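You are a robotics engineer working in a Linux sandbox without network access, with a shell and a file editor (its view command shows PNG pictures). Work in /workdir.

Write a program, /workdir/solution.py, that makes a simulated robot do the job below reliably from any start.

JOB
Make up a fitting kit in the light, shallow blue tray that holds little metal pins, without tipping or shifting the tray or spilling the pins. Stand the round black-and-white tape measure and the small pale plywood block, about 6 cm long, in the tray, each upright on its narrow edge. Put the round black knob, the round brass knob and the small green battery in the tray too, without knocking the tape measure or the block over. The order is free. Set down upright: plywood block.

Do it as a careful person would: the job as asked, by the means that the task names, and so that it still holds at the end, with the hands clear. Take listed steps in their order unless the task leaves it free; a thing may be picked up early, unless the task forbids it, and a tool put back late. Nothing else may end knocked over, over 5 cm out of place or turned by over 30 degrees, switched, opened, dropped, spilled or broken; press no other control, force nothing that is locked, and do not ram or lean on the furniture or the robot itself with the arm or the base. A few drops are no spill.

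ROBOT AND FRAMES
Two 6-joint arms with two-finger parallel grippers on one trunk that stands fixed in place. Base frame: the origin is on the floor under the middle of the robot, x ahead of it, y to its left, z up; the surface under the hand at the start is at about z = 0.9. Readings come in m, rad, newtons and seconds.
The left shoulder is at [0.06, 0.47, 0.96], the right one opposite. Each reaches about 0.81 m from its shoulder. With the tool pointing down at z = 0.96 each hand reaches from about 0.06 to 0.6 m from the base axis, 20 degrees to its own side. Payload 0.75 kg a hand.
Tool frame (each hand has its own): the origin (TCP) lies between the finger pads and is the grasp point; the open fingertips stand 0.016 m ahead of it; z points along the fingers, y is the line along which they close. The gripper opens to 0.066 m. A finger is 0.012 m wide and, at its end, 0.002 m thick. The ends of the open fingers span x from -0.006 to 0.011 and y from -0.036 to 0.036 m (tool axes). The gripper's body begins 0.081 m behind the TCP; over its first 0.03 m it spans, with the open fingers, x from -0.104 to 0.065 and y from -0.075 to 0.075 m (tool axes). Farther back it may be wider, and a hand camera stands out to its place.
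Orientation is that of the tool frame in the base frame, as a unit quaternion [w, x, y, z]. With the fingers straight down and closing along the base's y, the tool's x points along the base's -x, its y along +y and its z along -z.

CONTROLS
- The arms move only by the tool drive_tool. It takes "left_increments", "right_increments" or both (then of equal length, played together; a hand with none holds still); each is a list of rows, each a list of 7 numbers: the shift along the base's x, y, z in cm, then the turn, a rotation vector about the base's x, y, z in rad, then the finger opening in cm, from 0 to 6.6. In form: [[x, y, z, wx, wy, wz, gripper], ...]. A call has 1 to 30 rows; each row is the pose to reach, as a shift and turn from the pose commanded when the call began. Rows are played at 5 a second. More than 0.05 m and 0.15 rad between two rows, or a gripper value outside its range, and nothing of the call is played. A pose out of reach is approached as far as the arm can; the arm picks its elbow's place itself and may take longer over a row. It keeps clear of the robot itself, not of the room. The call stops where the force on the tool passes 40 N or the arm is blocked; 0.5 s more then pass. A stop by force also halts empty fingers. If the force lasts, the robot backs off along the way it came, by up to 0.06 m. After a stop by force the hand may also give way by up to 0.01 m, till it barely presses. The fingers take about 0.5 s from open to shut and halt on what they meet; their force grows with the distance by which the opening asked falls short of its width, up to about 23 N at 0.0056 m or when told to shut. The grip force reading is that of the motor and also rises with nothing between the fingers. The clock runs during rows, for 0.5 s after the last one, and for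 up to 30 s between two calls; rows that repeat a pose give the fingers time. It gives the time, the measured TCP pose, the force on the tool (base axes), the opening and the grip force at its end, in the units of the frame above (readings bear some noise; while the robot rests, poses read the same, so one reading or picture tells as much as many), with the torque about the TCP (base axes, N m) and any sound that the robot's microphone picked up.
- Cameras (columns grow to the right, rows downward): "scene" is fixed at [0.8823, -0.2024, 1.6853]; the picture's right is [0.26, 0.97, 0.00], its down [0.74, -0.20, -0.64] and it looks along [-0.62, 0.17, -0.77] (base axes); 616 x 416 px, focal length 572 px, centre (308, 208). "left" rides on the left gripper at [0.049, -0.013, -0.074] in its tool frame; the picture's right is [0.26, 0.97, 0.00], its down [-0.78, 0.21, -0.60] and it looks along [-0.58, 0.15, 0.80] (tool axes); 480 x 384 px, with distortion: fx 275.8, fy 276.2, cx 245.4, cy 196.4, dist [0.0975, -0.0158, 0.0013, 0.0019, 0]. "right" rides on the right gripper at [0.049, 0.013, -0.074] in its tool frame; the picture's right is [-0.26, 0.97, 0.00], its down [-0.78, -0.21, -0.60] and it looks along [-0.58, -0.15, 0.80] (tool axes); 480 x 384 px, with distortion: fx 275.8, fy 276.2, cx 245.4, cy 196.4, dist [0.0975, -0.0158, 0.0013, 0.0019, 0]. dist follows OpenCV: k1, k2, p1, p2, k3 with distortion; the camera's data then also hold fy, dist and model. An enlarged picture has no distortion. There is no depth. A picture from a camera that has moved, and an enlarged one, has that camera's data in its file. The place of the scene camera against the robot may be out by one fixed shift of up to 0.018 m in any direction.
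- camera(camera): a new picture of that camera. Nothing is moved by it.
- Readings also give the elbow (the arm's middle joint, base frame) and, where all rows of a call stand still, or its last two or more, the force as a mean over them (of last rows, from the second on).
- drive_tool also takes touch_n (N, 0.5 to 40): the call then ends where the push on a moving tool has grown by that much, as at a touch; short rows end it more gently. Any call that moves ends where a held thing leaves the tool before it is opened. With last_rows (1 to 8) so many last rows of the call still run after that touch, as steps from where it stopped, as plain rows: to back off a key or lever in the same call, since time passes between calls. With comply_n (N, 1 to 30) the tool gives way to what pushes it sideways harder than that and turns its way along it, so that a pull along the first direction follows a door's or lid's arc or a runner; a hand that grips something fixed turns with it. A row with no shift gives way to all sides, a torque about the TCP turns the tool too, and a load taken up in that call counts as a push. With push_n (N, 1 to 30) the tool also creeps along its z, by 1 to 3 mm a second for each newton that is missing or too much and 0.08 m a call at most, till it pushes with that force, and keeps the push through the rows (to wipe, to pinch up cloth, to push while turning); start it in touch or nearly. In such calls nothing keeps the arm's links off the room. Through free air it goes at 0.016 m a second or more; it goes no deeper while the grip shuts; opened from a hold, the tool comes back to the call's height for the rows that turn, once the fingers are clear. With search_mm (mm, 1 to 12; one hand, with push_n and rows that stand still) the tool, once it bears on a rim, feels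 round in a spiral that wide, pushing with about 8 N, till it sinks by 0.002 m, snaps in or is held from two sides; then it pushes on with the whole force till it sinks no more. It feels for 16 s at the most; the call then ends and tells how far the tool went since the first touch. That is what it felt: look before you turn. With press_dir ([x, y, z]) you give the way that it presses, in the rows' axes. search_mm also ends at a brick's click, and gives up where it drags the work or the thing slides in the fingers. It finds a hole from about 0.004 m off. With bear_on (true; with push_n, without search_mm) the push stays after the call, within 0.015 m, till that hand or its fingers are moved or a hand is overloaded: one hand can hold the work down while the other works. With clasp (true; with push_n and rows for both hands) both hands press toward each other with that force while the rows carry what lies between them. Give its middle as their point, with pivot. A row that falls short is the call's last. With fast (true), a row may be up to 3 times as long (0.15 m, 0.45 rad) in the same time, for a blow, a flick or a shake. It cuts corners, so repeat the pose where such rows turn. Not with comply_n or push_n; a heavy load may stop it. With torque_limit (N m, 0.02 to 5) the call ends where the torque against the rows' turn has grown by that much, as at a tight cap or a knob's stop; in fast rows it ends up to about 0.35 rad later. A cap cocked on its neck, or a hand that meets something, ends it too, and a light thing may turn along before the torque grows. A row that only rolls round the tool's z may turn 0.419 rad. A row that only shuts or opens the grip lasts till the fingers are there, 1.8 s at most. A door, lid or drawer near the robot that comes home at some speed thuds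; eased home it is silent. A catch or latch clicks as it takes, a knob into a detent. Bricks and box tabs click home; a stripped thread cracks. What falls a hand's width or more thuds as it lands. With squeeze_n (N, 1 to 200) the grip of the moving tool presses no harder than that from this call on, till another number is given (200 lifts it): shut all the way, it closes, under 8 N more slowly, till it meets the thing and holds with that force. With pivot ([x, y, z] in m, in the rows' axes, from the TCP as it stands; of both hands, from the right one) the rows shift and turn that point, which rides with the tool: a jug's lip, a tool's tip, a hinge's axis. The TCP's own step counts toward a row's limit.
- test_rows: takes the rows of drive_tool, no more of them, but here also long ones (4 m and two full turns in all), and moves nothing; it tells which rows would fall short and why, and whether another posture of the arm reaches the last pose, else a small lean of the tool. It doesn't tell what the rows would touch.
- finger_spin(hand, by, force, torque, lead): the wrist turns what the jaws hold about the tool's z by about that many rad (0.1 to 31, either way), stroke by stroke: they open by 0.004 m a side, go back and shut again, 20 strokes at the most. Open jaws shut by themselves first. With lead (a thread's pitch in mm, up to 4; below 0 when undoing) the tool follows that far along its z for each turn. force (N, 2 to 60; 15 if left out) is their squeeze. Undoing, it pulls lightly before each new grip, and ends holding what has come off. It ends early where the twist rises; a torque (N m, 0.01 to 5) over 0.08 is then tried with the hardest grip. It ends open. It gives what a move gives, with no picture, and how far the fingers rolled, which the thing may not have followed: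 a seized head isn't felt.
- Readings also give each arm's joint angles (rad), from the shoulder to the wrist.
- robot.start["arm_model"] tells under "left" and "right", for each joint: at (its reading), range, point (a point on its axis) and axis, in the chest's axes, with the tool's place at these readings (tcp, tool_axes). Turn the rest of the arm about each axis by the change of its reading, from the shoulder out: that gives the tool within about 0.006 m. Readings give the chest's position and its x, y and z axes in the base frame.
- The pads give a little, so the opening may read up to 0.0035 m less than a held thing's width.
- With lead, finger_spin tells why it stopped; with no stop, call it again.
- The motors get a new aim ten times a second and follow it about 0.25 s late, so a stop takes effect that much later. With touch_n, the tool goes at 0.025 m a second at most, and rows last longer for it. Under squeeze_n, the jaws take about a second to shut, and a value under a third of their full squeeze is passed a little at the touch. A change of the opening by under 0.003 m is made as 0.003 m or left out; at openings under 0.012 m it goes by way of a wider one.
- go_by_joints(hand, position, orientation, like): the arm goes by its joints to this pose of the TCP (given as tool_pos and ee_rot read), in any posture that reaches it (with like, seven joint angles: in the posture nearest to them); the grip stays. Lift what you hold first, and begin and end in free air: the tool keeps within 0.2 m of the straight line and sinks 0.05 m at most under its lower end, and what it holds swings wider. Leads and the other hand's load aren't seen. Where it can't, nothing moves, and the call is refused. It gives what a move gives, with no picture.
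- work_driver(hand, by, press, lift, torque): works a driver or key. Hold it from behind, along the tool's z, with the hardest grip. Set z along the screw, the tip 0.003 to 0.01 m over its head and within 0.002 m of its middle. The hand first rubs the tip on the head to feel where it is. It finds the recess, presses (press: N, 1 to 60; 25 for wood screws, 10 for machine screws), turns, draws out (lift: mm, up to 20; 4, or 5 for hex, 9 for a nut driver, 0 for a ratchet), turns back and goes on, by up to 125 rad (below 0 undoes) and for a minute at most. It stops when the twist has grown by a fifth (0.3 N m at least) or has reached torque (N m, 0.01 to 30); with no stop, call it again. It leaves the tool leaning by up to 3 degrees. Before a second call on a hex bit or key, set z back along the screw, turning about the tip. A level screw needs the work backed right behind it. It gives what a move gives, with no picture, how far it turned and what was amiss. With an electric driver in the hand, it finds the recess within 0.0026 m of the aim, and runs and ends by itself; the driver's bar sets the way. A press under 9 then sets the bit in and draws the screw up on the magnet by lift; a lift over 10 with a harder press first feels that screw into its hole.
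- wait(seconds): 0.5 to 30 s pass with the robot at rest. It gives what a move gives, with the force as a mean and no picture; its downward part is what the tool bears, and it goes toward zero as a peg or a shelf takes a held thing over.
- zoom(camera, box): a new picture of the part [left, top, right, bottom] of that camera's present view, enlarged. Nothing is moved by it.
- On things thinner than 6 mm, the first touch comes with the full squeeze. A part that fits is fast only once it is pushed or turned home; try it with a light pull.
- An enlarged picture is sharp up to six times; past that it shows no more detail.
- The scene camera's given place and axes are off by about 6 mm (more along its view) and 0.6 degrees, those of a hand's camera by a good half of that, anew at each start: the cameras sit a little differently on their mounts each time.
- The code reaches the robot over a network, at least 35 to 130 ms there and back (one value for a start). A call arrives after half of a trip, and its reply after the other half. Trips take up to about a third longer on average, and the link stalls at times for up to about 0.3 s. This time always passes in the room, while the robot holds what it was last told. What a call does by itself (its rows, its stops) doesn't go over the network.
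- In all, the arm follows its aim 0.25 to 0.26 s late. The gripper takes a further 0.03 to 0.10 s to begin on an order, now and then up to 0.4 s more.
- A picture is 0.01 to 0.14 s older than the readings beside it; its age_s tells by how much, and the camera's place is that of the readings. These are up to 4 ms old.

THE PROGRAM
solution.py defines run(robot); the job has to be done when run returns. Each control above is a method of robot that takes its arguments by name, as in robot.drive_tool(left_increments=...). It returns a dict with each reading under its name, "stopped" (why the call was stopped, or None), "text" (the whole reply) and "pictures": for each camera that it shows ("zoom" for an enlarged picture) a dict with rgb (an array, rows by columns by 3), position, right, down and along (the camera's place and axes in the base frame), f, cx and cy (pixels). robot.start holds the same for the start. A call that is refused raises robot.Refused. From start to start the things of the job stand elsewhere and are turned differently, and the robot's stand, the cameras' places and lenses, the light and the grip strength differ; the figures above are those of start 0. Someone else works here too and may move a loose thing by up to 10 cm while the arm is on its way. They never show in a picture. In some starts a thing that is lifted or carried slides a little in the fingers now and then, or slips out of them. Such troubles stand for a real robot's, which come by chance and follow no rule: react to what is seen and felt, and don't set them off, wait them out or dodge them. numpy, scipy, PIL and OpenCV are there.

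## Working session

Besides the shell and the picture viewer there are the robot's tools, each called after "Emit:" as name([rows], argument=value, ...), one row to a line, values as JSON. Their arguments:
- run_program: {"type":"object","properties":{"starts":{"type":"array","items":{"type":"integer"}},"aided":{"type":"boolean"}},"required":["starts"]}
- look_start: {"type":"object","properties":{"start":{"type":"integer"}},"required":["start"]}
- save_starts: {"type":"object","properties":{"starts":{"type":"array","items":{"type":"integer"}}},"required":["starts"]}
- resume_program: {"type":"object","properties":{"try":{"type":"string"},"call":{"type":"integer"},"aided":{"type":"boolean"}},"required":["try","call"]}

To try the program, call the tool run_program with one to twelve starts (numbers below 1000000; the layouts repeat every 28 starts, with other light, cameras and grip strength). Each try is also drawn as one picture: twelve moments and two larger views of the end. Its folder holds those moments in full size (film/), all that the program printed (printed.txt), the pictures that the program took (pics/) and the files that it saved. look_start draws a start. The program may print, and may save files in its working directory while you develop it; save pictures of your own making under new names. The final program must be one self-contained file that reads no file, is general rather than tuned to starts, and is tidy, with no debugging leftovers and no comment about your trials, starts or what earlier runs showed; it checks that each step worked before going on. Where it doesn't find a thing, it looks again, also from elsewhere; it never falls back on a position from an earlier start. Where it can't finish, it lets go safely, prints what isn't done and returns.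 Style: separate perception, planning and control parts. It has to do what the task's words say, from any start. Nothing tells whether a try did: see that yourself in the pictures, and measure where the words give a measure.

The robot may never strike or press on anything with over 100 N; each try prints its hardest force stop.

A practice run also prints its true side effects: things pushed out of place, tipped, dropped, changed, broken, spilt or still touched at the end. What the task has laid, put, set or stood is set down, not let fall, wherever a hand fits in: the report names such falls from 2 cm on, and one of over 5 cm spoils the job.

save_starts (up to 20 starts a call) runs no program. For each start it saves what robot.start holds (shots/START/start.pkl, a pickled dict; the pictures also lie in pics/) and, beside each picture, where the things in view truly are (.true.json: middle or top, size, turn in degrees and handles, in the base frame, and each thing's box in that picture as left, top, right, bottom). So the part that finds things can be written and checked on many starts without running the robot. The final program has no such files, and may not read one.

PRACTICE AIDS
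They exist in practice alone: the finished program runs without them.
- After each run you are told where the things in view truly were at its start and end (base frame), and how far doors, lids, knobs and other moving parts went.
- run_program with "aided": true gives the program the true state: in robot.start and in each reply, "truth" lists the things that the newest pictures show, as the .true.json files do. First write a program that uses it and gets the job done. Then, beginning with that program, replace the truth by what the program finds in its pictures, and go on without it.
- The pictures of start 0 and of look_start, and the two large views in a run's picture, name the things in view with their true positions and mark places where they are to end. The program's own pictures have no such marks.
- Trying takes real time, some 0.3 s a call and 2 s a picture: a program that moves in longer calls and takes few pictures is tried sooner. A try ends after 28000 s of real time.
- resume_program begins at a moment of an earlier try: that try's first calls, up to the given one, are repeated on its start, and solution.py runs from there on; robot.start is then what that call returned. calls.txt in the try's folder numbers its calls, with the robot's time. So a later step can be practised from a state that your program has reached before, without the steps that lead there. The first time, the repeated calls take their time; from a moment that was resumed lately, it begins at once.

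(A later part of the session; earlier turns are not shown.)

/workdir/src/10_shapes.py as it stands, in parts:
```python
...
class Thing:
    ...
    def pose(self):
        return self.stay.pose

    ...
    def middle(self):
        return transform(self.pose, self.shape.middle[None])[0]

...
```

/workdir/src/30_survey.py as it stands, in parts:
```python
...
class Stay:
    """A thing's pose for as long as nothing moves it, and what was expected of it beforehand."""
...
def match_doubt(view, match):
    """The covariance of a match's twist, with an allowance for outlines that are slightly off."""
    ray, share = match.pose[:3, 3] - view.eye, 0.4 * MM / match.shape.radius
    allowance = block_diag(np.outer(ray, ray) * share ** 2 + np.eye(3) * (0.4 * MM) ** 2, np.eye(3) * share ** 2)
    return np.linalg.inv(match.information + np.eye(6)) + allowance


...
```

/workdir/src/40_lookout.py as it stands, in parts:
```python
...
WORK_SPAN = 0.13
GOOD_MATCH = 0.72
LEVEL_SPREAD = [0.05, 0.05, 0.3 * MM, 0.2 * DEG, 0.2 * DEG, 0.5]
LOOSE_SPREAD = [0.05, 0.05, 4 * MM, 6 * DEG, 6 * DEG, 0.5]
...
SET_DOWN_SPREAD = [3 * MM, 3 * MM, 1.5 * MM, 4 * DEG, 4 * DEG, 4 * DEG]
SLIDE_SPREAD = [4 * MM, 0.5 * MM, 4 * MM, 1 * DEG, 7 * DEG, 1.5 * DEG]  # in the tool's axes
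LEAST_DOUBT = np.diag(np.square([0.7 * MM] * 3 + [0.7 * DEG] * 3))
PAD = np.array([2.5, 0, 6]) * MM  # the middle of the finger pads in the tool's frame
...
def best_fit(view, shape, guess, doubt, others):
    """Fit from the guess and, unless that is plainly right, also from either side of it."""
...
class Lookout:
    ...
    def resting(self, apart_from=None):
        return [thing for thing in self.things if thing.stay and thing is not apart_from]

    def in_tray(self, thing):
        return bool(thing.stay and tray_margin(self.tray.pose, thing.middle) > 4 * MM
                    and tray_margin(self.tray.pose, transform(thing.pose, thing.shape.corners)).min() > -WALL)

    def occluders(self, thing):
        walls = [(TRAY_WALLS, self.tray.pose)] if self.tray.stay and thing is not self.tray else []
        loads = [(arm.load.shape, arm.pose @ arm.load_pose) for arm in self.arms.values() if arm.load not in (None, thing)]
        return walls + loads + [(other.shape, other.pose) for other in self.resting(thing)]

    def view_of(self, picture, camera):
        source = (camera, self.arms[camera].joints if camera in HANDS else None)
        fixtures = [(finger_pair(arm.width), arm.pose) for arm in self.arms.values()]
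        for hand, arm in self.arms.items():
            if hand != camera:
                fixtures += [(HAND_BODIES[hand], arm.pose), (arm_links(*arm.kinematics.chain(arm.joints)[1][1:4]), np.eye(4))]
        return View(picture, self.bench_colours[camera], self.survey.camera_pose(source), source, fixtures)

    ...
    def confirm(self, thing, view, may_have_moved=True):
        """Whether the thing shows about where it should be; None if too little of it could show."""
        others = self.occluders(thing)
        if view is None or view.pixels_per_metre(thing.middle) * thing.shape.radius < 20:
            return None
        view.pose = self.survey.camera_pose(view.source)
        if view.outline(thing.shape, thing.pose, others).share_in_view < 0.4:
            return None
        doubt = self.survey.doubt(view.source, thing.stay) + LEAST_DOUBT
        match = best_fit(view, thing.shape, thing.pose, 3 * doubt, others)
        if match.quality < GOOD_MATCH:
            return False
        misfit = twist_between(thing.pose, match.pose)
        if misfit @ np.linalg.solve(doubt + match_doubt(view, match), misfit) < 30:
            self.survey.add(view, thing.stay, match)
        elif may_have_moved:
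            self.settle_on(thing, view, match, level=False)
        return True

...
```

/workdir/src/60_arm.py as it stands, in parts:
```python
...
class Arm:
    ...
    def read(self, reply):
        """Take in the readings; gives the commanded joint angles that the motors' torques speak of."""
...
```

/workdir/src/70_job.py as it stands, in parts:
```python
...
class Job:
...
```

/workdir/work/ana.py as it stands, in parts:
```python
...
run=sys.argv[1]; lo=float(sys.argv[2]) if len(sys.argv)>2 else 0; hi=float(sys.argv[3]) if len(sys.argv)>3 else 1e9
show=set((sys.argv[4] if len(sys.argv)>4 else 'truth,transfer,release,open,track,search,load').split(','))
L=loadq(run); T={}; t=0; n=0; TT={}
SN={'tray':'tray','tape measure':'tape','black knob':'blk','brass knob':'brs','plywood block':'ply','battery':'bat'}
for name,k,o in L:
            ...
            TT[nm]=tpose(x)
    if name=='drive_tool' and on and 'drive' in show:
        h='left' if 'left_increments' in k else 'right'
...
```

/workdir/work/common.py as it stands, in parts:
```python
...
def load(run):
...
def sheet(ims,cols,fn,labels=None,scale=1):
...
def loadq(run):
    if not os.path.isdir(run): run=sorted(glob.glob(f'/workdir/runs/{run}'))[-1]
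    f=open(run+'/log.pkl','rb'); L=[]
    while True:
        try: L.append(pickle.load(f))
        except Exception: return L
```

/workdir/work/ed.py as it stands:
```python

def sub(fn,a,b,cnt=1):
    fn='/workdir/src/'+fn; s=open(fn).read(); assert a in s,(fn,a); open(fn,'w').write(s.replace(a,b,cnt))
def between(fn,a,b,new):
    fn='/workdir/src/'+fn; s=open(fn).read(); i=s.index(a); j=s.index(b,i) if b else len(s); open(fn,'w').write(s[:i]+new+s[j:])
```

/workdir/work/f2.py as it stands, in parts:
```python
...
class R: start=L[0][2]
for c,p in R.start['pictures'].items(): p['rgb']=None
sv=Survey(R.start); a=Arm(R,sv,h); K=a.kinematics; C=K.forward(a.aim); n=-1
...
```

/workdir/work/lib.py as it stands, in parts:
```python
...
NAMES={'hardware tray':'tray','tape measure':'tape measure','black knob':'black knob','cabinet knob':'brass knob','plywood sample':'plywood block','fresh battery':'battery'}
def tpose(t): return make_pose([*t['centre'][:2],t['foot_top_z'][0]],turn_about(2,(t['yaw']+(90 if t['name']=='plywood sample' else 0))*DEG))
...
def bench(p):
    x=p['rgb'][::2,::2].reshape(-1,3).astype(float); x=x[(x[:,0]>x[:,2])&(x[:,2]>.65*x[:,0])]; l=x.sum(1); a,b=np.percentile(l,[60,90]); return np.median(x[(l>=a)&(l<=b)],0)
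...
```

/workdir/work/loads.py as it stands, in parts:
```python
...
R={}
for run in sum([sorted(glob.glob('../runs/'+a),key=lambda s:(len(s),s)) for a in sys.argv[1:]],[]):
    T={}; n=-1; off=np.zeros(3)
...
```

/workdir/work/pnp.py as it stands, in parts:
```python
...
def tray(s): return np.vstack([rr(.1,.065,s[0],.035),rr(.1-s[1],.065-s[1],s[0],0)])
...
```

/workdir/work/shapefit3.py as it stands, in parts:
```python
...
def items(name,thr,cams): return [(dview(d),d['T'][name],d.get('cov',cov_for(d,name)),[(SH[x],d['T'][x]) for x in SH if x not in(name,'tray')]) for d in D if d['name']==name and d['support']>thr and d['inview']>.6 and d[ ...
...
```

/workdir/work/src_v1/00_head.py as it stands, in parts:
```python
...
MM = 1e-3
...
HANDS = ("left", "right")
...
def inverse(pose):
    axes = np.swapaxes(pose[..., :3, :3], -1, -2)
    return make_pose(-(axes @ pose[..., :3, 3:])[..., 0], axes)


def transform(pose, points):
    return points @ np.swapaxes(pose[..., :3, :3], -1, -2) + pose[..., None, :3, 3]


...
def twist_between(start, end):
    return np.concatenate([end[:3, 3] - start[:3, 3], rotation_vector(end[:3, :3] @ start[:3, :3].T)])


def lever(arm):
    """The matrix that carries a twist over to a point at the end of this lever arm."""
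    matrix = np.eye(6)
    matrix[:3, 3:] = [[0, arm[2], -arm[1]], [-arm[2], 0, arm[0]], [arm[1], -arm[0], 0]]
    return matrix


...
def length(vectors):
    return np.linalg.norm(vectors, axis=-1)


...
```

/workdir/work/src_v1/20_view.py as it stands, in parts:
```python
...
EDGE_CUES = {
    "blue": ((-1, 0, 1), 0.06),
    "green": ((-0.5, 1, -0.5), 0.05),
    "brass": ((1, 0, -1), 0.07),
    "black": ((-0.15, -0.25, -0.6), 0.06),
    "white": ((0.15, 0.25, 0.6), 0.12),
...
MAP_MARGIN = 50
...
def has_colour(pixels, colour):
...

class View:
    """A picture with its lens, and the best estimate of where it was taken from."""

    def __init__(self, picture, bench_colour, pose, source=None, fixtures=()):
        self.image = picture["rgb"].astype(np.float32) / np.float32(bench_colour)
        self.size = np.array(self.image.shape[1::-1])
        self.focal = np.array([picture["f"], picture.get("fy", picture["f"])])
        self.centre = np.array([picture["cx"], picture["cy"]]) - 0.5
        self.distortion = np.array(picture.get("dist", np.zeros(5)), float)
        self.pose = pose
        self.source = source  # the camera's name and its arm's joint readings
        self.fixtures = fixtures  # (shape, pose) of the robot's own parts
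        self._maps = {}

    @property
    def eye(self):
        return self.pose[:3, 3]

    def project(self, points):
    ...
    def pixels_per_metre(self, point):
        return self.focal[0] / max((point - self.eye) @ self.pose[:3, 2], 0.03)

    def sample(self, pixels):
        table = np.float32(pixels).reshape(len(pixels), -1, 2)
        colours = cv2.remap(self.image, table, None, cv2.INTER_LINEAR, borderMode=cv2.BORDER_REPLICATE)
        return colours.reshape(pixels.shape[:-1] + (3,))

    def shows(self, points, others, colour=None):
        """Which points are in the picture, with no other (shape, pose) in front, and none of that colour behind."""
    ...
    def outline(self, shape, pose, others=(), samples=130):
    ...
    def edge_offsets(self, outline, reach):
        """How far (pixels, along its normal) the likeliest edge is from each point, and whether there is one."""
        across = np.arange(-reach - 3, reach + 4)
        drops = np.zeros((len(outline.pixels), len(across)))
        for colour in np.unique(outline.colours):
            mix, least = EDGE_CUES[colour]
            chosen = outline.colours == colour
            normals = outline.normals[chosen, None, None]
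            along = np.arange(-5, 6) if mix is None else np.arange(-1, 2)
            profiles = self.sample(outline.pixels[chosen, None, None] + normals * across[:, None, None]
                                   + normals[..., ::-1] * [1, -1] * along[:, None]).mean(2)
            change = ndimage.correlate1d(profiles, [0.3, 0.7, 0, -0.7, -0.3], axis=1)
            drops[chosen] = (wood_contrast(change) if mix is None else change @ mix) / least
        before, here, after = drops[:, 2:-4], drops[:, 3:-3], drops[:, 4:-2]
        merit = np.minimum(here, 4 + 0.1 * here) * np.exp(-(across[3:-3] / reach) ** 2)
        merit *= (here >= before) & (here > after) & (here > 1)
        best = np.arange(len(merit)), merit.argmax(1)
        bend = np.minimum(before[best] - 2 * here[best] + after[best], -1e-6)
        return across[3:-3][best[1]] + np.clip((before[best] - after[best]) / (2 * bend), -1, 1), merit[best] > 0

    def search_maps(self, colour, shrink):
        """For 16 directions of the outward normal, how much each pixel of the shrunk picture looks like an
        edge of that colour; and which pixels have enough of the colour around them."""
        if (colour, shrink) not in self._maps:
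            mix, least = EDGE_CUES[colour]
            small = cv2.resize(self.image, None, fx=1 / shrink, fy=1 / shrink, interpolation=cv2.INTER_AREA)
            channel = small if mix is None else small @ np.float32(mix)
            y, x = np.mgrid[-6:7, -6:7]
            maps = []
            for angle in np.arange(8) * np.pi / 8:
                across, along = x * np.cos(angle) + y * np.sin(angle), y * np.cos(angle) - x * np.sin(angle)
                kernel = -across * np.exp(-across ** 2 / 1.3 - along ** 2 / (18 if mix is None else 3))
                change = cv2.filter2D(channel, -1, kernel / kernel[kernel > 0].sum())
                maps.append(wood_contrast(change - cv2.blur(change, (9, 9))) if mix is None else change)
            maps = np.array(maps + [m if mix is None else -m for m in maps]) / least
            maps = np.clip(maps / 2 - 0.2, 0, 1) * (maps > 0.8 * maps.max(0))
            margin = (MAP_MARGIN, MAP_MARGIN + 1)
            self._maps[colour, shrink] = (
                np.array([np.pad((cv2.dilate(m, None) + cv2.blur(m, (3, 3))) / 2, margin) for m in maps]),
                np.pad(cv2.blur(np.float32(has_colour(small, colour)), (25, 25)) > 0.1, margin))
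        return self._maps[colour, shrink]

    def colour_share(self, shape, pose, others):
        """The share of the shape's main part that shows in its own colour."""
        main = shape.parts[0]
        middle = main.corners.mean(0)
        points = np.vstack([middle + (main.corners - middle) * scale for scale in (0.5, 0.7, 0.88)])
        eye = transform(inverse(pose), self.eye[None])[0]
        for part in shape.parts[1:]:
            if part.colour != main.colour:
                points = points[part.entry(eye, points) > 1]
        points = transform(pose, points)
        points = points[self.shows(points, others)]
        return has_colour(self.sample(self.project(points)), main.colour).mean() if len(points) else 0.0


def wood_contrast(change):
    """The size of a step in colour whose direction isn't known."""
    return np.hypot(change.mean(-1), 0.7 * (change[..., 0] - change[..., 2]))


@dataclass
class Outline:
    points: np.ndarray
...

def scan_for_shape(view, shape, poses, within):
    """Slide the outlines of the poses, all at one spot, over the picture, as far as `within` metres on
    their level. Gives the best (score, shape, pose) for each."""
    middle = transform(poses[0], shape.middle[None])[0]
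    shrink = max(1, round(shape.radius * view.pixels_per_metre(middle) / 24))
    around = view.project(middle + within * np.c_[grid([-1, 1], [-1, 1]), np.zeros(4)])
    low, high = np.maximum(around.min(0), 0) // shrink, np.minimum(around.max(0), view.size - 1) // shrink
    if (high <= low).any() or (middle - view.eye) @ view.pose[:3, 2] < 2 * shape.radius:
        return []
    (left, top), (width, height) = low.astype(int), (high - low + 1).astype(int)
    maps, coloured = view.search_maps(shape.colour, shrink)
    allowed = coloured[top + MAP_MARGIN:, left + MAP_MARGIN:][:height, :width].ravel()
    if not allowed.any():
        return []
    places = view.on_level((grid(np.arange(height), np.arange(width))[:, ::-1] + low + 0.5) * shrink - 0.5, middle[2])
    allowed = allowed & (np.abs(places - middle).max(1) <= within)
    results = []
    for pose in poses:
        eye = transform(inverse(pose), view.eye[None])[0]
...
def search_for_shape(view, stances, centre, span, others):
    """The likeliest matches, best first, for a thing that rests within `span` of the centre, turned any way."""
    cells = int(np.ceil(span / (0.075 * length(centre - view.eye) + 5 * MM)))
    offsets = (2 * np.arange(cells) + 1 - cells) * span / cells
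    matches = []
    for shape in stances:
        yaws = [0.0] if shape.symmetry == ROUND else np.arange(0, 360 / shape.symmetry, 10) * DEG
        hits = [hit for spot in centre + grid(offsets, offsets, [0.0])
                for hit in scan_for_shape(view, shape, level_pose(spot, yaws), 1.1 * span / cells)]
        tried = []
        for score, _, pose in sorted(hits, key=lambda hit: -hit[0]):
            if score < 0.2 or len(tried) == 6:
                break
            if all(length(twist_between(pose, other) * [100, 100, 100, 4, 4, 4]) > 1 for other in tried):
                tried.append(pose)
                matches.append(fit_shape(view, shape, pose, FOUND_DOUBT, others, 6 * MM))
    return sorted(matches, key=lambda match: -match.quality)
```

View /workdir/work/p1.png

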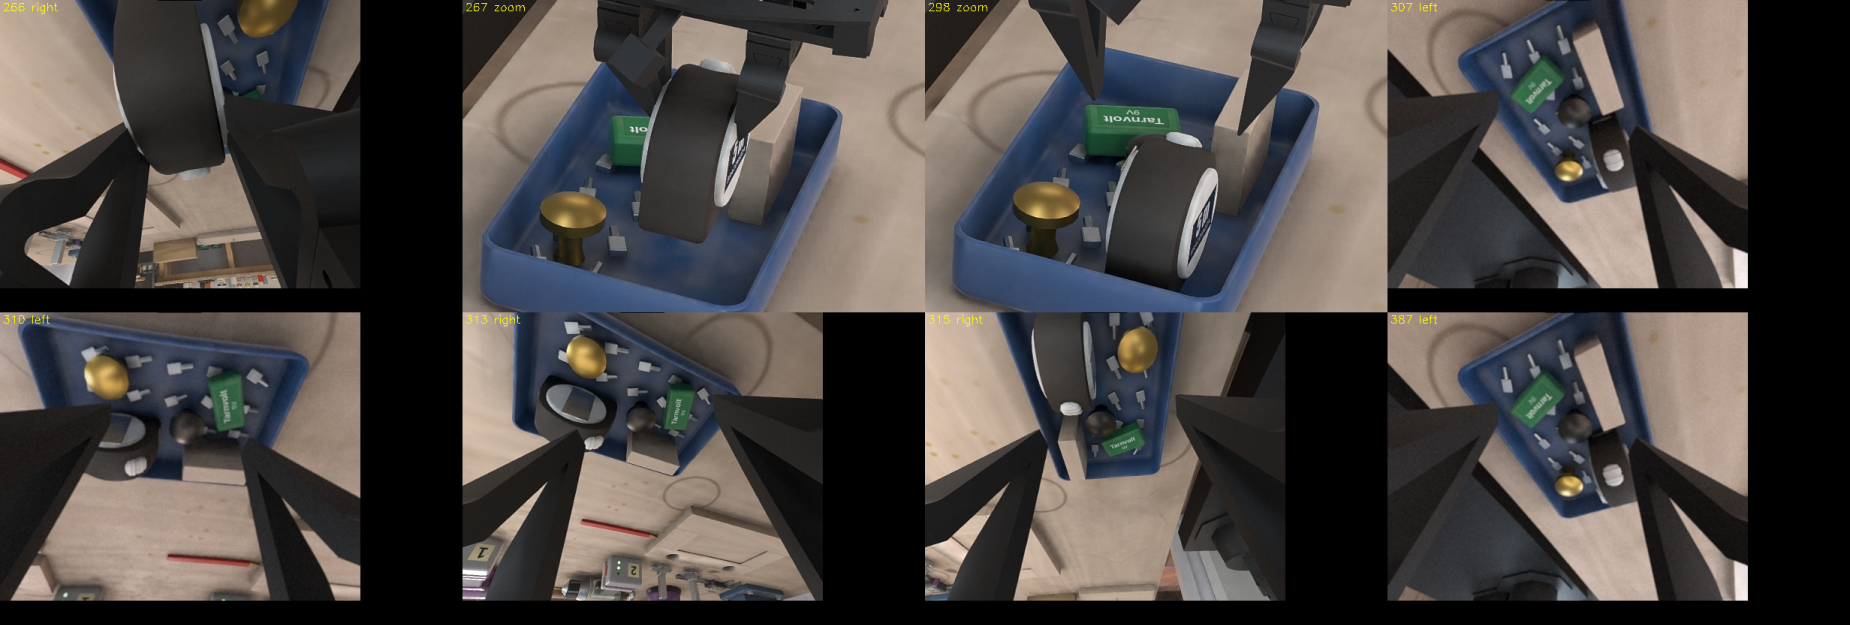

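View /workdir/work/p.png

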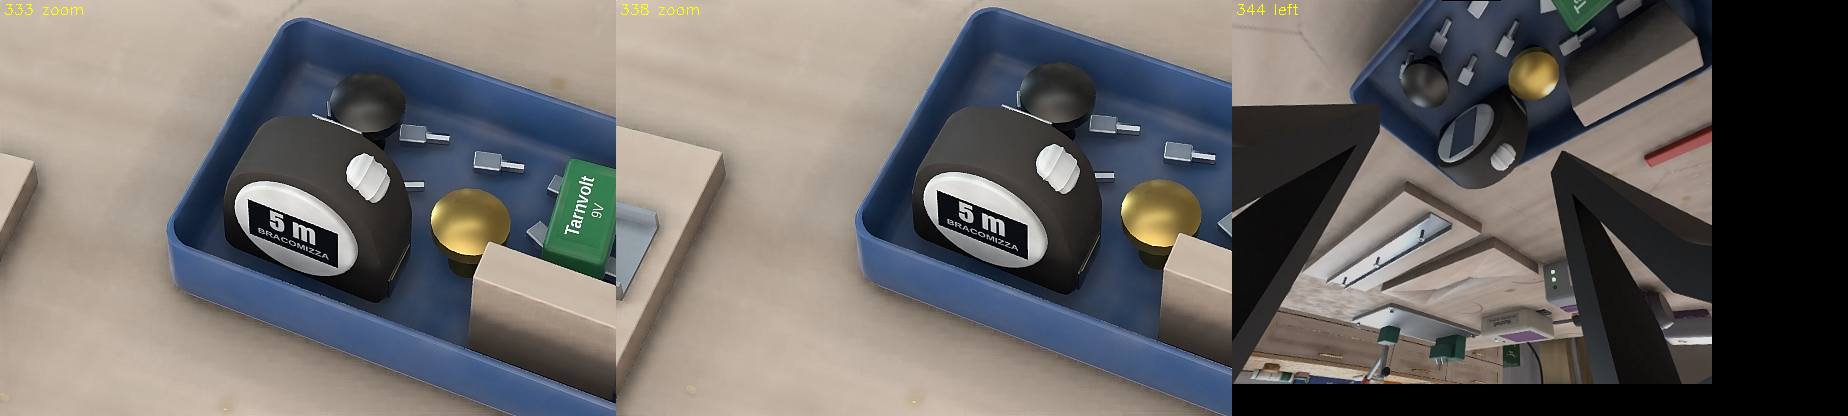

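```bash
cd /workdir/work; cat > replay.py <<'E'
from lib import *
class Fake:
    def __init__(s,st): s.start=st; s.queue=[]
    def camera(s,**k): return s.queue.pop(0)
    def zoom(s,**k): return s.queue.pop(0)
def dec(o):
    for p in o.get('pictures',{}).values():
        if 'rgb' not in p: p['rgb']=cv2.imdecode(p['png'],1)
    return o
def runs(args): return sum([sorted(glob.glob('../runs/'+a),key=lambda s:(len(s),s)) for a in args],[])
def replay(run):
    """yields (n,i,L,lookout,truth) with the lookout set to the newest logged estimate"""
    L=loadq(run)
    if len(L)<150: return
    r=Fake(dec(L[0][2])); job=Job(r); lk=job.lookout; sv=job.survey; n=-1; T={}; ready=False; by={t.name:t for t in [lk.tray]+lk.things}; lk.by=by; lk.job=job
    for i,(name,k,o) in enumerate(L):
        n+=name!='note'
        for x in o.get('truth',[]):
            if x['name'] in NAMES and 'centre' in x: T[NAMES[x['name']]]=x
        if name=='drive_tool':
            for a in job.arms.values(): a.read(o)
        if name=='note' and k['tag']=='track':
            ready=True; sv.errors=k['errors'].copy(); sv.mounts=dict(k['mounts']); lk.finger_support=dict.fromkeys(HANDS,2)
            for t in by.values(): t.stay=None
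            for a,(s,P,c) in k['est'].items(): by[a].shape=by[a].stances[s]; by[a].stay=Stay(P,P,None,c)
            lk.off=(lk.tray.pose-tpose(T['tray']))[:3,3] if 'tray' in T else np.zeros(3)
        if name=='note' and k['tag']=='transfer': cur=k
        if name=='note' and k['tag']=='open':
            a=job.arms[k['hand']]
            if k['to']==0: a.load=by[cur['name']]; a.load.stay=None; a.load_pose=inverse(cur['grip']); lk.grip=cur['grip']
            else: a.load=None
        if ready: yield n,i,L,lk,T
E
cat > q1.py <<'E'
from replay import *
Q={}
for run in runs(sys.argv[1:]):
    for n,i,L,lk,T in replay(run):
        name,k,o=L[i]
        if name=='camera' or (name=='zoom' and n%3==0):
            ths=[t for t in lk.resting() if t.shape.colour=='black' and (lk.in_tray(t) or n%4==0) and length(t.middle-T[t.name]['centre'])<.008]
            if not ths: continue
            v=lk.view_of(list(dec(o)['pictures'].values())[0],k['camera'])
            for t in ths:
                oc=lk.occluders(t)
                if v.pixels_per_metre(t.middle)*t.shape.radius<20 or v.outline(t.shape,t.pose,oc).share_in_view<.4: continue
                m=best_fit(v,t.shape,t.pose,6*LEAST_DOUBT,oc); Q.setdefault((t.name,lk.in_tray(t),name),[]).append((round(m.quality,2),round(m.support,2),round(m.colour_share,2),run.split('start')[1]+f'#{n}'))
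for a,q in sorted(Q.items()): print(a,len(q),np.percentile([x[0]*100 for x in q],[5,25,50]),' '.join('%.2f/%.2f/%.2f %s'%x for x in sorted(q)[:4]))
E
time python q1.py '007_*'
python - <<'E'
from ed import *
f='20_view.py'
sub(f,'''class View:
''','''def edge_cue(pixels, colour):
    """A value that drops on leaving that colour. Black is told from dark blue and green by their hue."""
    mix = EDGE_CUES[colour][0]
    if mix is None:
        return pixels
    cue = pixels @ np.float32(mix)
    if colour == "black":
        red, other = pixels[..., 0], pixels[..., 1:].max(-1)
        cue = 0.8 * cue - 0.6 * np.clip((other - red) / (other + red + 0.1), 0.08, 0.4)
    return cue


class View:
''')
sub(f,"correlate1d(profiles, [0.3","correlate1d(edge_cue(profiles, colour), [0.3")
sub(f,"else change @ mix) / least","else change) / least")
sub(f,"channel = small if mix is None else small @ np.float32(mix)","channel = edge_cue(small, colour)")
E
python q1.py '007_*'
```

```text
('black knob', False, 'camera') 3 [ 85.6  92.  100. ] 0.84/0.89/0.66 9#204 1.00/1.00/0.82 9#196 1.00/1.00/0.84 2#108
('black knob', False, 'zoom') 9 [83.4 92.  99. ] 0.83/0.83/1.00 11#156 0.84/0.84/0.99 11#108 0.92/1.00/1.00 2#72 0.98/0.98/0.92 10#132
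('black knob', True, 'camera') 34 [40.  55.3 61. ] 0.29/0.60/0.34 8#261 0.40/0.40/0.96 11#408 0.40/0.53/0.57 10#230 0.47/0.50/0.87 10#228
('black knob', True, 'zoom') 48 [20.1 77.  88.5] 0.15/0.15/0.98 11#381 0.16/0.16/0.98 11#384 0.19/0.19/0.97 11#288 0.22/0.22/0.97 11#285
('tape measure', False, 'camera') 5 [52.6 75.  80. ] 0.47/0.50/0.96 7#132 0.75/0.75/1.00 7#168 0.80/0.80/0.97 7#160 0.84/0.84/0.93 9#196
('tape measure', False, 'zoom') 16 [81.8 84.8 92. ] 0.81/0.82/1.00 8#84 0.82/0.83/1.00 8#132 0.83/0.88/0.98 10#168 0.84/0.85/1.00 8#72
('tape measure', True, 'camera') 6 [61.5 64.2 69.5] 0.61/0.61/0.96 10#305 0.63/0.63/0.99 9#348 0.68/0.68/0.91 9#344 0.71/0.71/0.97 9#346
('tape measure', True, 'zoom') 2 [92.1 92.5 93. ] 0.92/0.92/1.00 8#282 0.94/0.94/1.00 8#306
('black knob', False, 'camera') 3 [ 84.7  91.5 100. ] 0.83/0.88/0.66 9#204 1.00/1.00/0.83 9#196 1.00/1.00/0.85 2#108
('black knob', False, 'zoom') 9 [83. 92. 99.] 0.83/0.83/0.99 11#108 0.83/0.83/1.00 11#156 0.92/1.00/1.00 2#72 0.98/0.98/0.92 10#132
('black knob', True, 'camera') 34 [45.2 60.5 76. ] 0.29/0.61/0.34 8#261 0.40/0.52/0.58 10#230 0.48/0.51/0.88 10#228 0.58/0.59/0.69 11#411
('black knob', True, 'zoom') 48 [25.  84.5 92.5] 0.25/0.25/0.96 11#288 0.25/0.25/0.97 11#285 0.25/0.25/0.98 11#381 0.25/0.25/0.98 11#384
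('tape measure', False, 'camera') 5 [53.8 77.  80. ] 0.48/0.51/0.95 7#132 0.77/0.77/1.00 7#168 0.80/0.80/0.97 7#160 0.84/0.84/0.93 9#196
('tape measure', False, 'zoom') 16 [83. 85. 92.] 0.83/0.85/1.00 8#84 0.83/0.88/0.98 10#168 0.84/0.85/1.00 8#132 0.85/0.85/0.98 9#300
('tape measure', True, 'camera') 6 [68.8 78.2 83.5] 0.66/0.66/0.97 10#305 0.77/0.77/0.99 9#348 0.82/0.82/0.97 9#346 0.85/0.85/0.99 7#402
('tape measure', True, 'zoom') 2 [94.1 94.5 95. ] 0.94/0.94/1.00 8#282 0.96/0.96/1.00 8#306
real	0m6.349s
user	0m6.287s
sys	0m0.219s
```

```bash
cd /workdir/work; cat >> replay.py <<'E'
def showfit(v,shape,pose,oc,size=300,label=''):
    ol=v.outline(shape,pose,oc); mid=transform(pose,shape.middle[None])[0]; c=v.project(mid); sc=v.pixels_per_metre(mid); r=min(sc*shape.radius*1.25,230); k=size/2/r
    tol=max(1,.5*MM*sc); im=cv2.warpAffine(np.clip(v.image**.7*[210,200,190],0,255).astype(np.uint8),np.array([[k,0,size/2-k*c[0]],[0,k,size/2-k*c[1]]]),(size,size),flags=cv2.INTER_CUBIC)
    if len(ol.pixels):
        off,f=v.edge_offsets(ol,int(2*tol+.5))
        for u,a,b in zip(ol.pixels,off,f): cv2.circle(im,tuple(((u-c)*k+size/2).round().astype(int)),1,(0,255,0) if b and abs(a)<1.2*tol else (255,200,0) if b else (255,0,0),-1)
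    cv2.putText(im,label,(2,12),0,.42,(255,255,0),1); return im
E
cat > q2.py <<'E'
from replay import *
ims=[]; SN={'tray':'tray','tape':'tape measure','blk':'black knob','brs':'brass knob','ply':'plywood block','bat':'battery'}
for a in sys.argv[2:]:
    s,m,nm=a.split(',')
    for n,i,L,lk,T in replay(f'../runs/{sys.argv[1]}_start{s}'):
        name,k,o=L[i]
        if n==int(m) and name!='note':
            v=lk.view_of(list(dec(o)['pictures'].values())[0],k['camera']); t=lk.by[SN[nm]]
            if not t.stay:
                e=[x[1]['est'][t.name] for x in L[i:] if x[1].get('tag')=='track' and t.name in x[1]['est']][0]; t.shape=t.stances[e[0]]; t.stay=Stay(e[1],None,None)
            oc=lk.occluders(t); mt=best_fit(v,t.shape,t.pose,6*LEAST_DOUBT if t.stay.confirmed else 3*np.diag(np.square(SET_DOWN_SPREAD)),oc)
            ims.append(showfit(v,t.shape,mt.pose,oc,label=f'{a} s{mt.support:.2f} c{mt.colour_share:.2f} v{mt.share_in_view:.2f}')); break
sheet(ims,6,'p.png')
E
python q2.py 007 8,261,blk 10,230,blk 10,228,blk 11,411,blk 11,288,blk 11,307,blk 11,310,blk 11,313,blk 7,132,tape 10,305,tape 9,333,tape 7,392,tape
```

```text
(no output)
```

View /workdir/work/p.png

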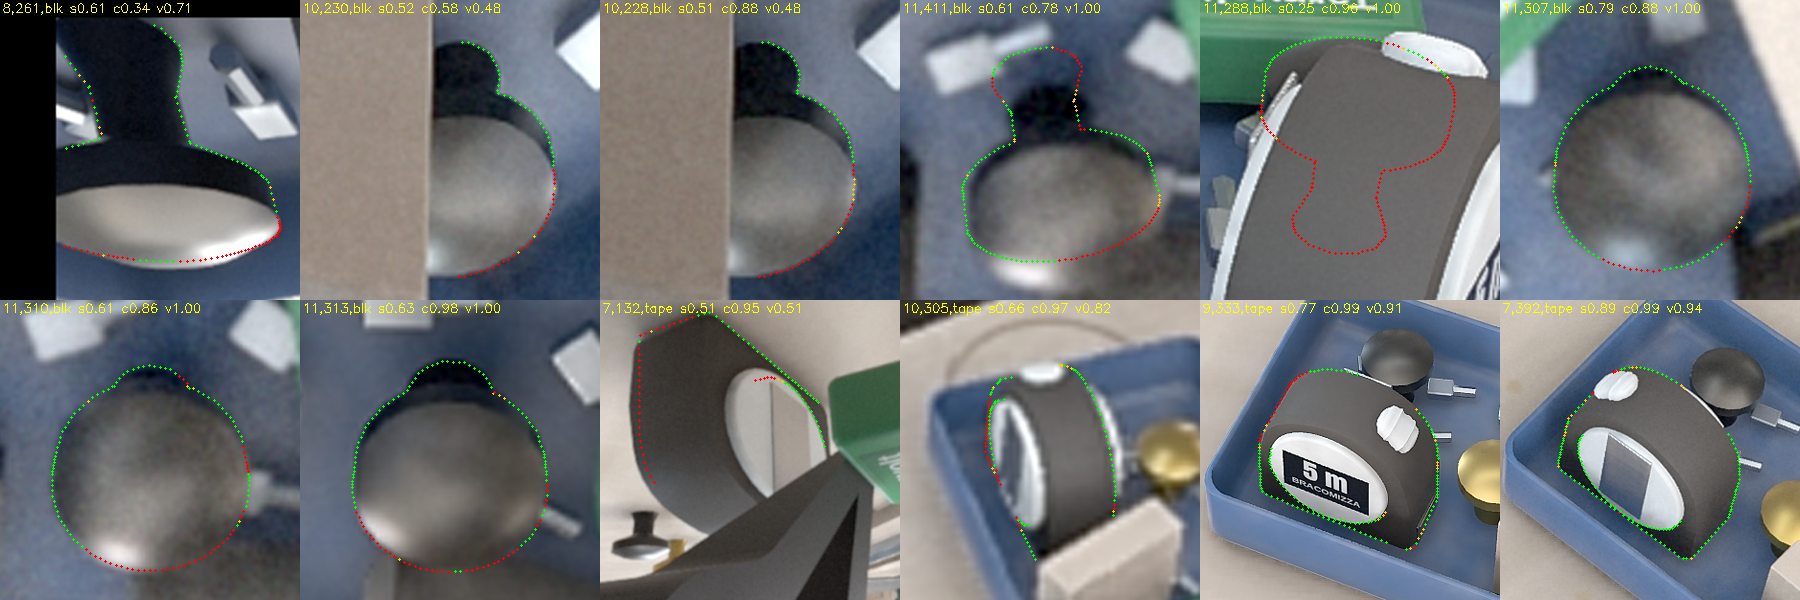

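```bash
cd /workdir/work; python - <<'E'
from ed import *
f='20_view.py'
between(f,"def edge_cue","class View:",'''def edge_cues(pixels, colour):
    """Channels in which an edge of that colour shows. Glossy black is told from dark blue and green by their hue."""
    mix = EDGE_CUES[colour][0]
    if mix is None:
        return pixels
    cues = [pixels @ np.float32(mix)]
    if colour == "black":
        red, other = pixels[..., 0], pixels[..., 1:].max(-1)
        cues.append(-0.9 * np.maximum((other - red) / (other + red + 0.15), 0))
    return np.stack(cues, -1)


def edge_strength(drops, colour):
    """How plainly these drops of the cues mark an edge; from 1 on it counts. Wood may be lighter or darker than the bench."""
    mix, least = EDGE_CUES[colour]
    return (np.hypot(drops.mean(-1), 0.7 * (drops[..., 0] - drops[..., 2])) if mix is None else drops.max(-1)) / least


''')
between(f,"def wood_contrast","@dataclass\nclass Outline","")
between(f,"            mix, least = EDGE_CUES[colour]\n            chosen","        before, here",'''            chosen = outline.colours == colour
            normals = outline.normals[chosen, None, None]
            along = np.arange(-5, 6) if colour == "wood" else np.arange(-1, 2)
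            profiles = self.sample(outline.pixels[chosen, None, None] + normals * across[:, None, None]
                                   + normals[..., ::-1] * [1, -1] * along[:, None]).mean(2)
            drops[chosen] = edge_strength(ndimage.correlate1d(edge_cues(profiles, colour), [0.3, 0.7, 0, -0.7, -0.3], axis=1), colour)
''')
between(f,"        if (colour, shrink) not in self._maps","    def colour_share",'''        small = cv2.resize(self.image, None, fx=1 / shrink, fy=1 / shrink, interpolation=cv2.INTER_AREA)
        cues, margin = edge_cues(small, colour), (MAP_MARGIN, MAP_MARGIN + 1)
        y, x = np.mgrid[-6:7, -6:7]
        maps = np.zeros((16,) + small.shape[:2], np.float32)
        for index, angle in enumerate(np.arange(8) * np.pi / 8):
            across, along = x * np.cos(angle) + y * np.sin(angle), y * np.cos(angle) - x * np.sin(angle)
            kernel = -across * np.exp(-across ** 2 / 1.3 - along ** 2 / (18 if colour == "wood" else 3))
            drops = cv2.filter2D(cues, -1, kernel / kernel[kernel > 0].sum()).reshape(cues.shape)
            if colour == "wood":
                drops -= cv2.blur(drops, (9, 9))
            maps[index], maps[index + 8] = (np.clip(edge_strength(side * drops, colour) / 2 - 0.2, 0, 1) for side in (1, -1))
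        maps *= maps > 0.8 * maps.max(0)
        return ([np.pad((cv2.dilate(m, None) + cv2.blur(m, (3, 3))) / 2, margin) for m in maps],
                np.pad(cv2.blur(np.float32(has_colour(small, colour)), (25, 25)) > 0.1, margin))

''')
sub(f,"        self._maps = {}\n","")
sub(f,"def scan_for_shape(view, shape, poses, within):","def scan_for_shape(view, search_maps, shape, poses, within):")
sub(f,"view.search_maps(shape.colour, shrink)","search_maps(shape.colour, shrink)")
sub(f,"scan_for_shape(view, shape, level_pose","scan_for_shape(view, search_maps, shape, level_pose")
sub(f,"    matches = []\n    for shape in stances","    search_maps, matches = cache(view.search_maps), []\n    for shape in stances")
f='40_lookout.py'
sub(f,"        if match.quality < GOOD_MATCH:\n            return False\n","        if match.quality < GOOD_MATCH:\n            return None if match.quality > FAIR_MATCH and thing is not self.tray and self.in_tray(thing) else False\n")
sub(f,"GOOD_MATCH = 0.72\n","GOOD_MATCH, FAIR_MATCH = 0.72, 0.45\n")
sub(f,"None if too little of it could show.","None if the picture can't tell.")
E
python q1.py '007_*' | cut -c1-130
cat > q3.py <<'E'
from replay import *
ims=[]
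for run in runs(sys.argv[2:]):
    for n,i,L,lk,T in replay(run):
        name,k,o=L[i]
        if k.get('tag')=='load0':
            arm=[a for a in lk.arms.values() if a.load][0]
            if arm.load.name!=sys.argv[1] or L[i+2][0]!='zoom': continue
            shape=arm.load.shape; pose=arm.pose@inverse(lk.grip); oc=lk.occluders(arm.load)
            to_load = lever(pose[:3, 3] - transform(arm.pose, PAD[None])[0]) @ np.kron(np.eye(2), arm.pose[:3, :3]); doubt = to_load @ np.diag(np.square(SLIDE_SPREAD)) @ to_load.T
            x=T[arm.load.name]; tr=(np.array(x['centre'])+lk.off-transform(pose,shape.middle[None])[0])@arm.pose[:3,:3]*1e3; s=f"{run.split('start')[1]}#{n}"; txt=''
            for j in (2,1):
                v=lk.view_of(list(dec(L[i+j][2])['pictures'].values())[0],L[i+j][1]['camera'])
                m=best_fit(v,shape,pose,doubt+LEAST_DOUBT,oc); m0=best_fit(v,shape,pose,LEAST_DOUBT*(1+2*(j==2)),oc); Li=np.linalg.inv(to_load); u=np.array([1e3,1e3,1e3,57,57,57])
                txt+=f" | s{m.support:.2f}/{m0.support:.2f} v{m.share_in_view:.1f} {(Li@twist_between(pose,m.pose)*u)[[0,2,4]]}+-{(np.sqrt(np.diag(np.linalg.inv(np.linalg.inv(Li@match_doubt(v,m)@Li.T)+np.diag(1/np.square(SLIDE_SPREAD)))))*u)[[0,2,4]]}"
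                ims.append(showfit(v,shape,m.pose,oc,label=s))
            print(s,'true',tr[[0,2]],txt)
sheet(ims[:24],6,'p.png')
E
python q3.py 'tape measure' 006_start5 007_start8 007_start9 007_start10 007_start11
```

```text
('black knob', False, 'camera') 3 [ 85.6  92.  100. ] 0.84/0.89/0.66 9#204 1.00/1.00/0.82 9#196 1.00/1.00/0.84 2#108
('black knob', False, 'zoom') 9 [83.4 92.  99. ] 0.83/0.83/1.00 11#156 0.84/0.84/0.99 11#108 0.92/1.00/1.00 2#72 0.98/0.98/0.92 10
('black knob', True, 'camera') 34 [73.3 79.  89.5] 0.40/0.82/0.34 8#261 0.72/0.74/0.68 11#411 0.74/0.74/0.86 11#331 0.75/0.75/0.94
('black knob', True, 'zoom') 48 [28.7 89.8 97. ] 0.24/0.24/0.98 11#384 0.25/0.25/0.98 11#381 0.28/0.28/0.97 11#285 0.30/0.30/0.96 
('tape measure', False, 'camera') 5 [52.6 75.  80. ] 0.47/0.50/0.96 7#132 0.75/0.75/1.00 7#168 0.80/0.80/0.97 7#160 0.84/0.84/0.93
('tape measure', False, 'zoom') 16 [81.8 84.8 92. ] 0.81/0.82/1.00 8#84 0.82/0.83/1.00 8#132 0.83/0.88/0.98 10#168 0.84/0.85/1.00 
('tape measure', True, 'camera') 6 [88.2 89.2 92.5] 0.88/0.88/0.97 10#305 0.89/0.89/1.00 8#328 0.90/0.90/0.90 9#344 0.95/0.95/0.97
('tape measure', True, 'zoom') 2 [94.1 94.5 95. ] 0.94/0.94/1.00 8#282 0.96/0.96/1.00 8#306
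5#405 true [1.5 8.4]  | s0.85/0.35 v0.8 [ 2.9  7.2 -2.4]+-[0.6 1.2 0.5] | s0.87/0.76 v0.4 [ 4.3  7.7 -1.4]+-[0.6 1.1 1.4]
5#418 true [ 4.6 13.8]  | s0.90/0.36 v0.8 [ 6.9 10.  -4.3]+-[0.6 1.2 0.5] | s0.89/0.64 v0.4 [-8.9  3.4 14.1]+-[0.6 1.  0.9]
8#248 true [-0.2  1.2]  | s0.98/0.86 v0.6 [-2.3 -0.4 -5.8]+-[3.  0.6 1.8] | s1.00/1.00 v0.3 [0.4 1.8 1. ]+-[0.5 1.  0.9]
8#260 true [-0.2  1.4]  | s0.96/0.93 v0.4 [-5.7  1.7  0.8]+-[3.2 0.6 1.5] | s1.00/0.89 v0.3 [ 0.9  1.5 -0.5]+-[0.5 1.  1. ]
9#310 true [-0.1  1.2]  | s0.91/0.95 v0.7 [-1.   1.4  1.7]+-[1.  0.7 0.5] | s0.91/0.90 v0.4 [-0.2  2.1  3.8]+-[0.5 1.  0.8]
9#320 true [3.  2.4]  | s0.87/0.87 v0.7 [ 2.6  3.  -0.2]+-[1.1 0.6 0.5] | s0.94/0.87 v0.4 [2.2 3.5 4. ]+-[0.6 1.  1. ]
10#275 true [-0.3  1.2]  | s0.82/0.81 v0.6 [ 1.4 -3.4  2.2]+-[1.6 1.2 0.6] | s0.81/0.77 v0.7 [-2.2 -1.5  9.5]+-[0.7 1.1 0.5]
10#286 true [1.1 0.7]  | s0.97/0.95 v0.4 [ 2.7 -1.9  0.8]+-[1.6 1.3 0.7] | s0.98/0.97 v0.7 [-2.3 -1.7  9.3]+-[0.7 1.1 0.5]
11#265 true [1.  3.8]  | s0.90/0.90 v0.6 [ 3.9 -1.1  4.4]+-[1.7 2.2 1. ] | s1.00/0.83 v0.4 [0.9 3.3 5. ]+-[0.6 1.1 0.8]
11#275 true [0.6 4.6]  | s0.97/1.00 v0.3 [2.1 0.1 5.5]+-[1.5 2.4 1.1] | s0.96/1.00 v0.4 [1.1 3.1 4.2]+-[0.6 1.1 0.8]
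11#358 true [-7.5  3.8]  | s0.90/0.88 v0.7 [-3.1 -1.7  4.7]+-[2.  1.9 0.9] | s0.90/0.35 v0.7 [-6.8  3.2  0.2]+-[0.7 1.1 0.6]
11#370 true [-7.9  4.3]  | s1.00/1.00 v0.4 [-4.3  0.1  2.8]+-[1.9 1.8 0.9] | s0.90/0.42 v0.7 [-6.9  3.1  0.1]+-[0.7 1.1 0.6]
```

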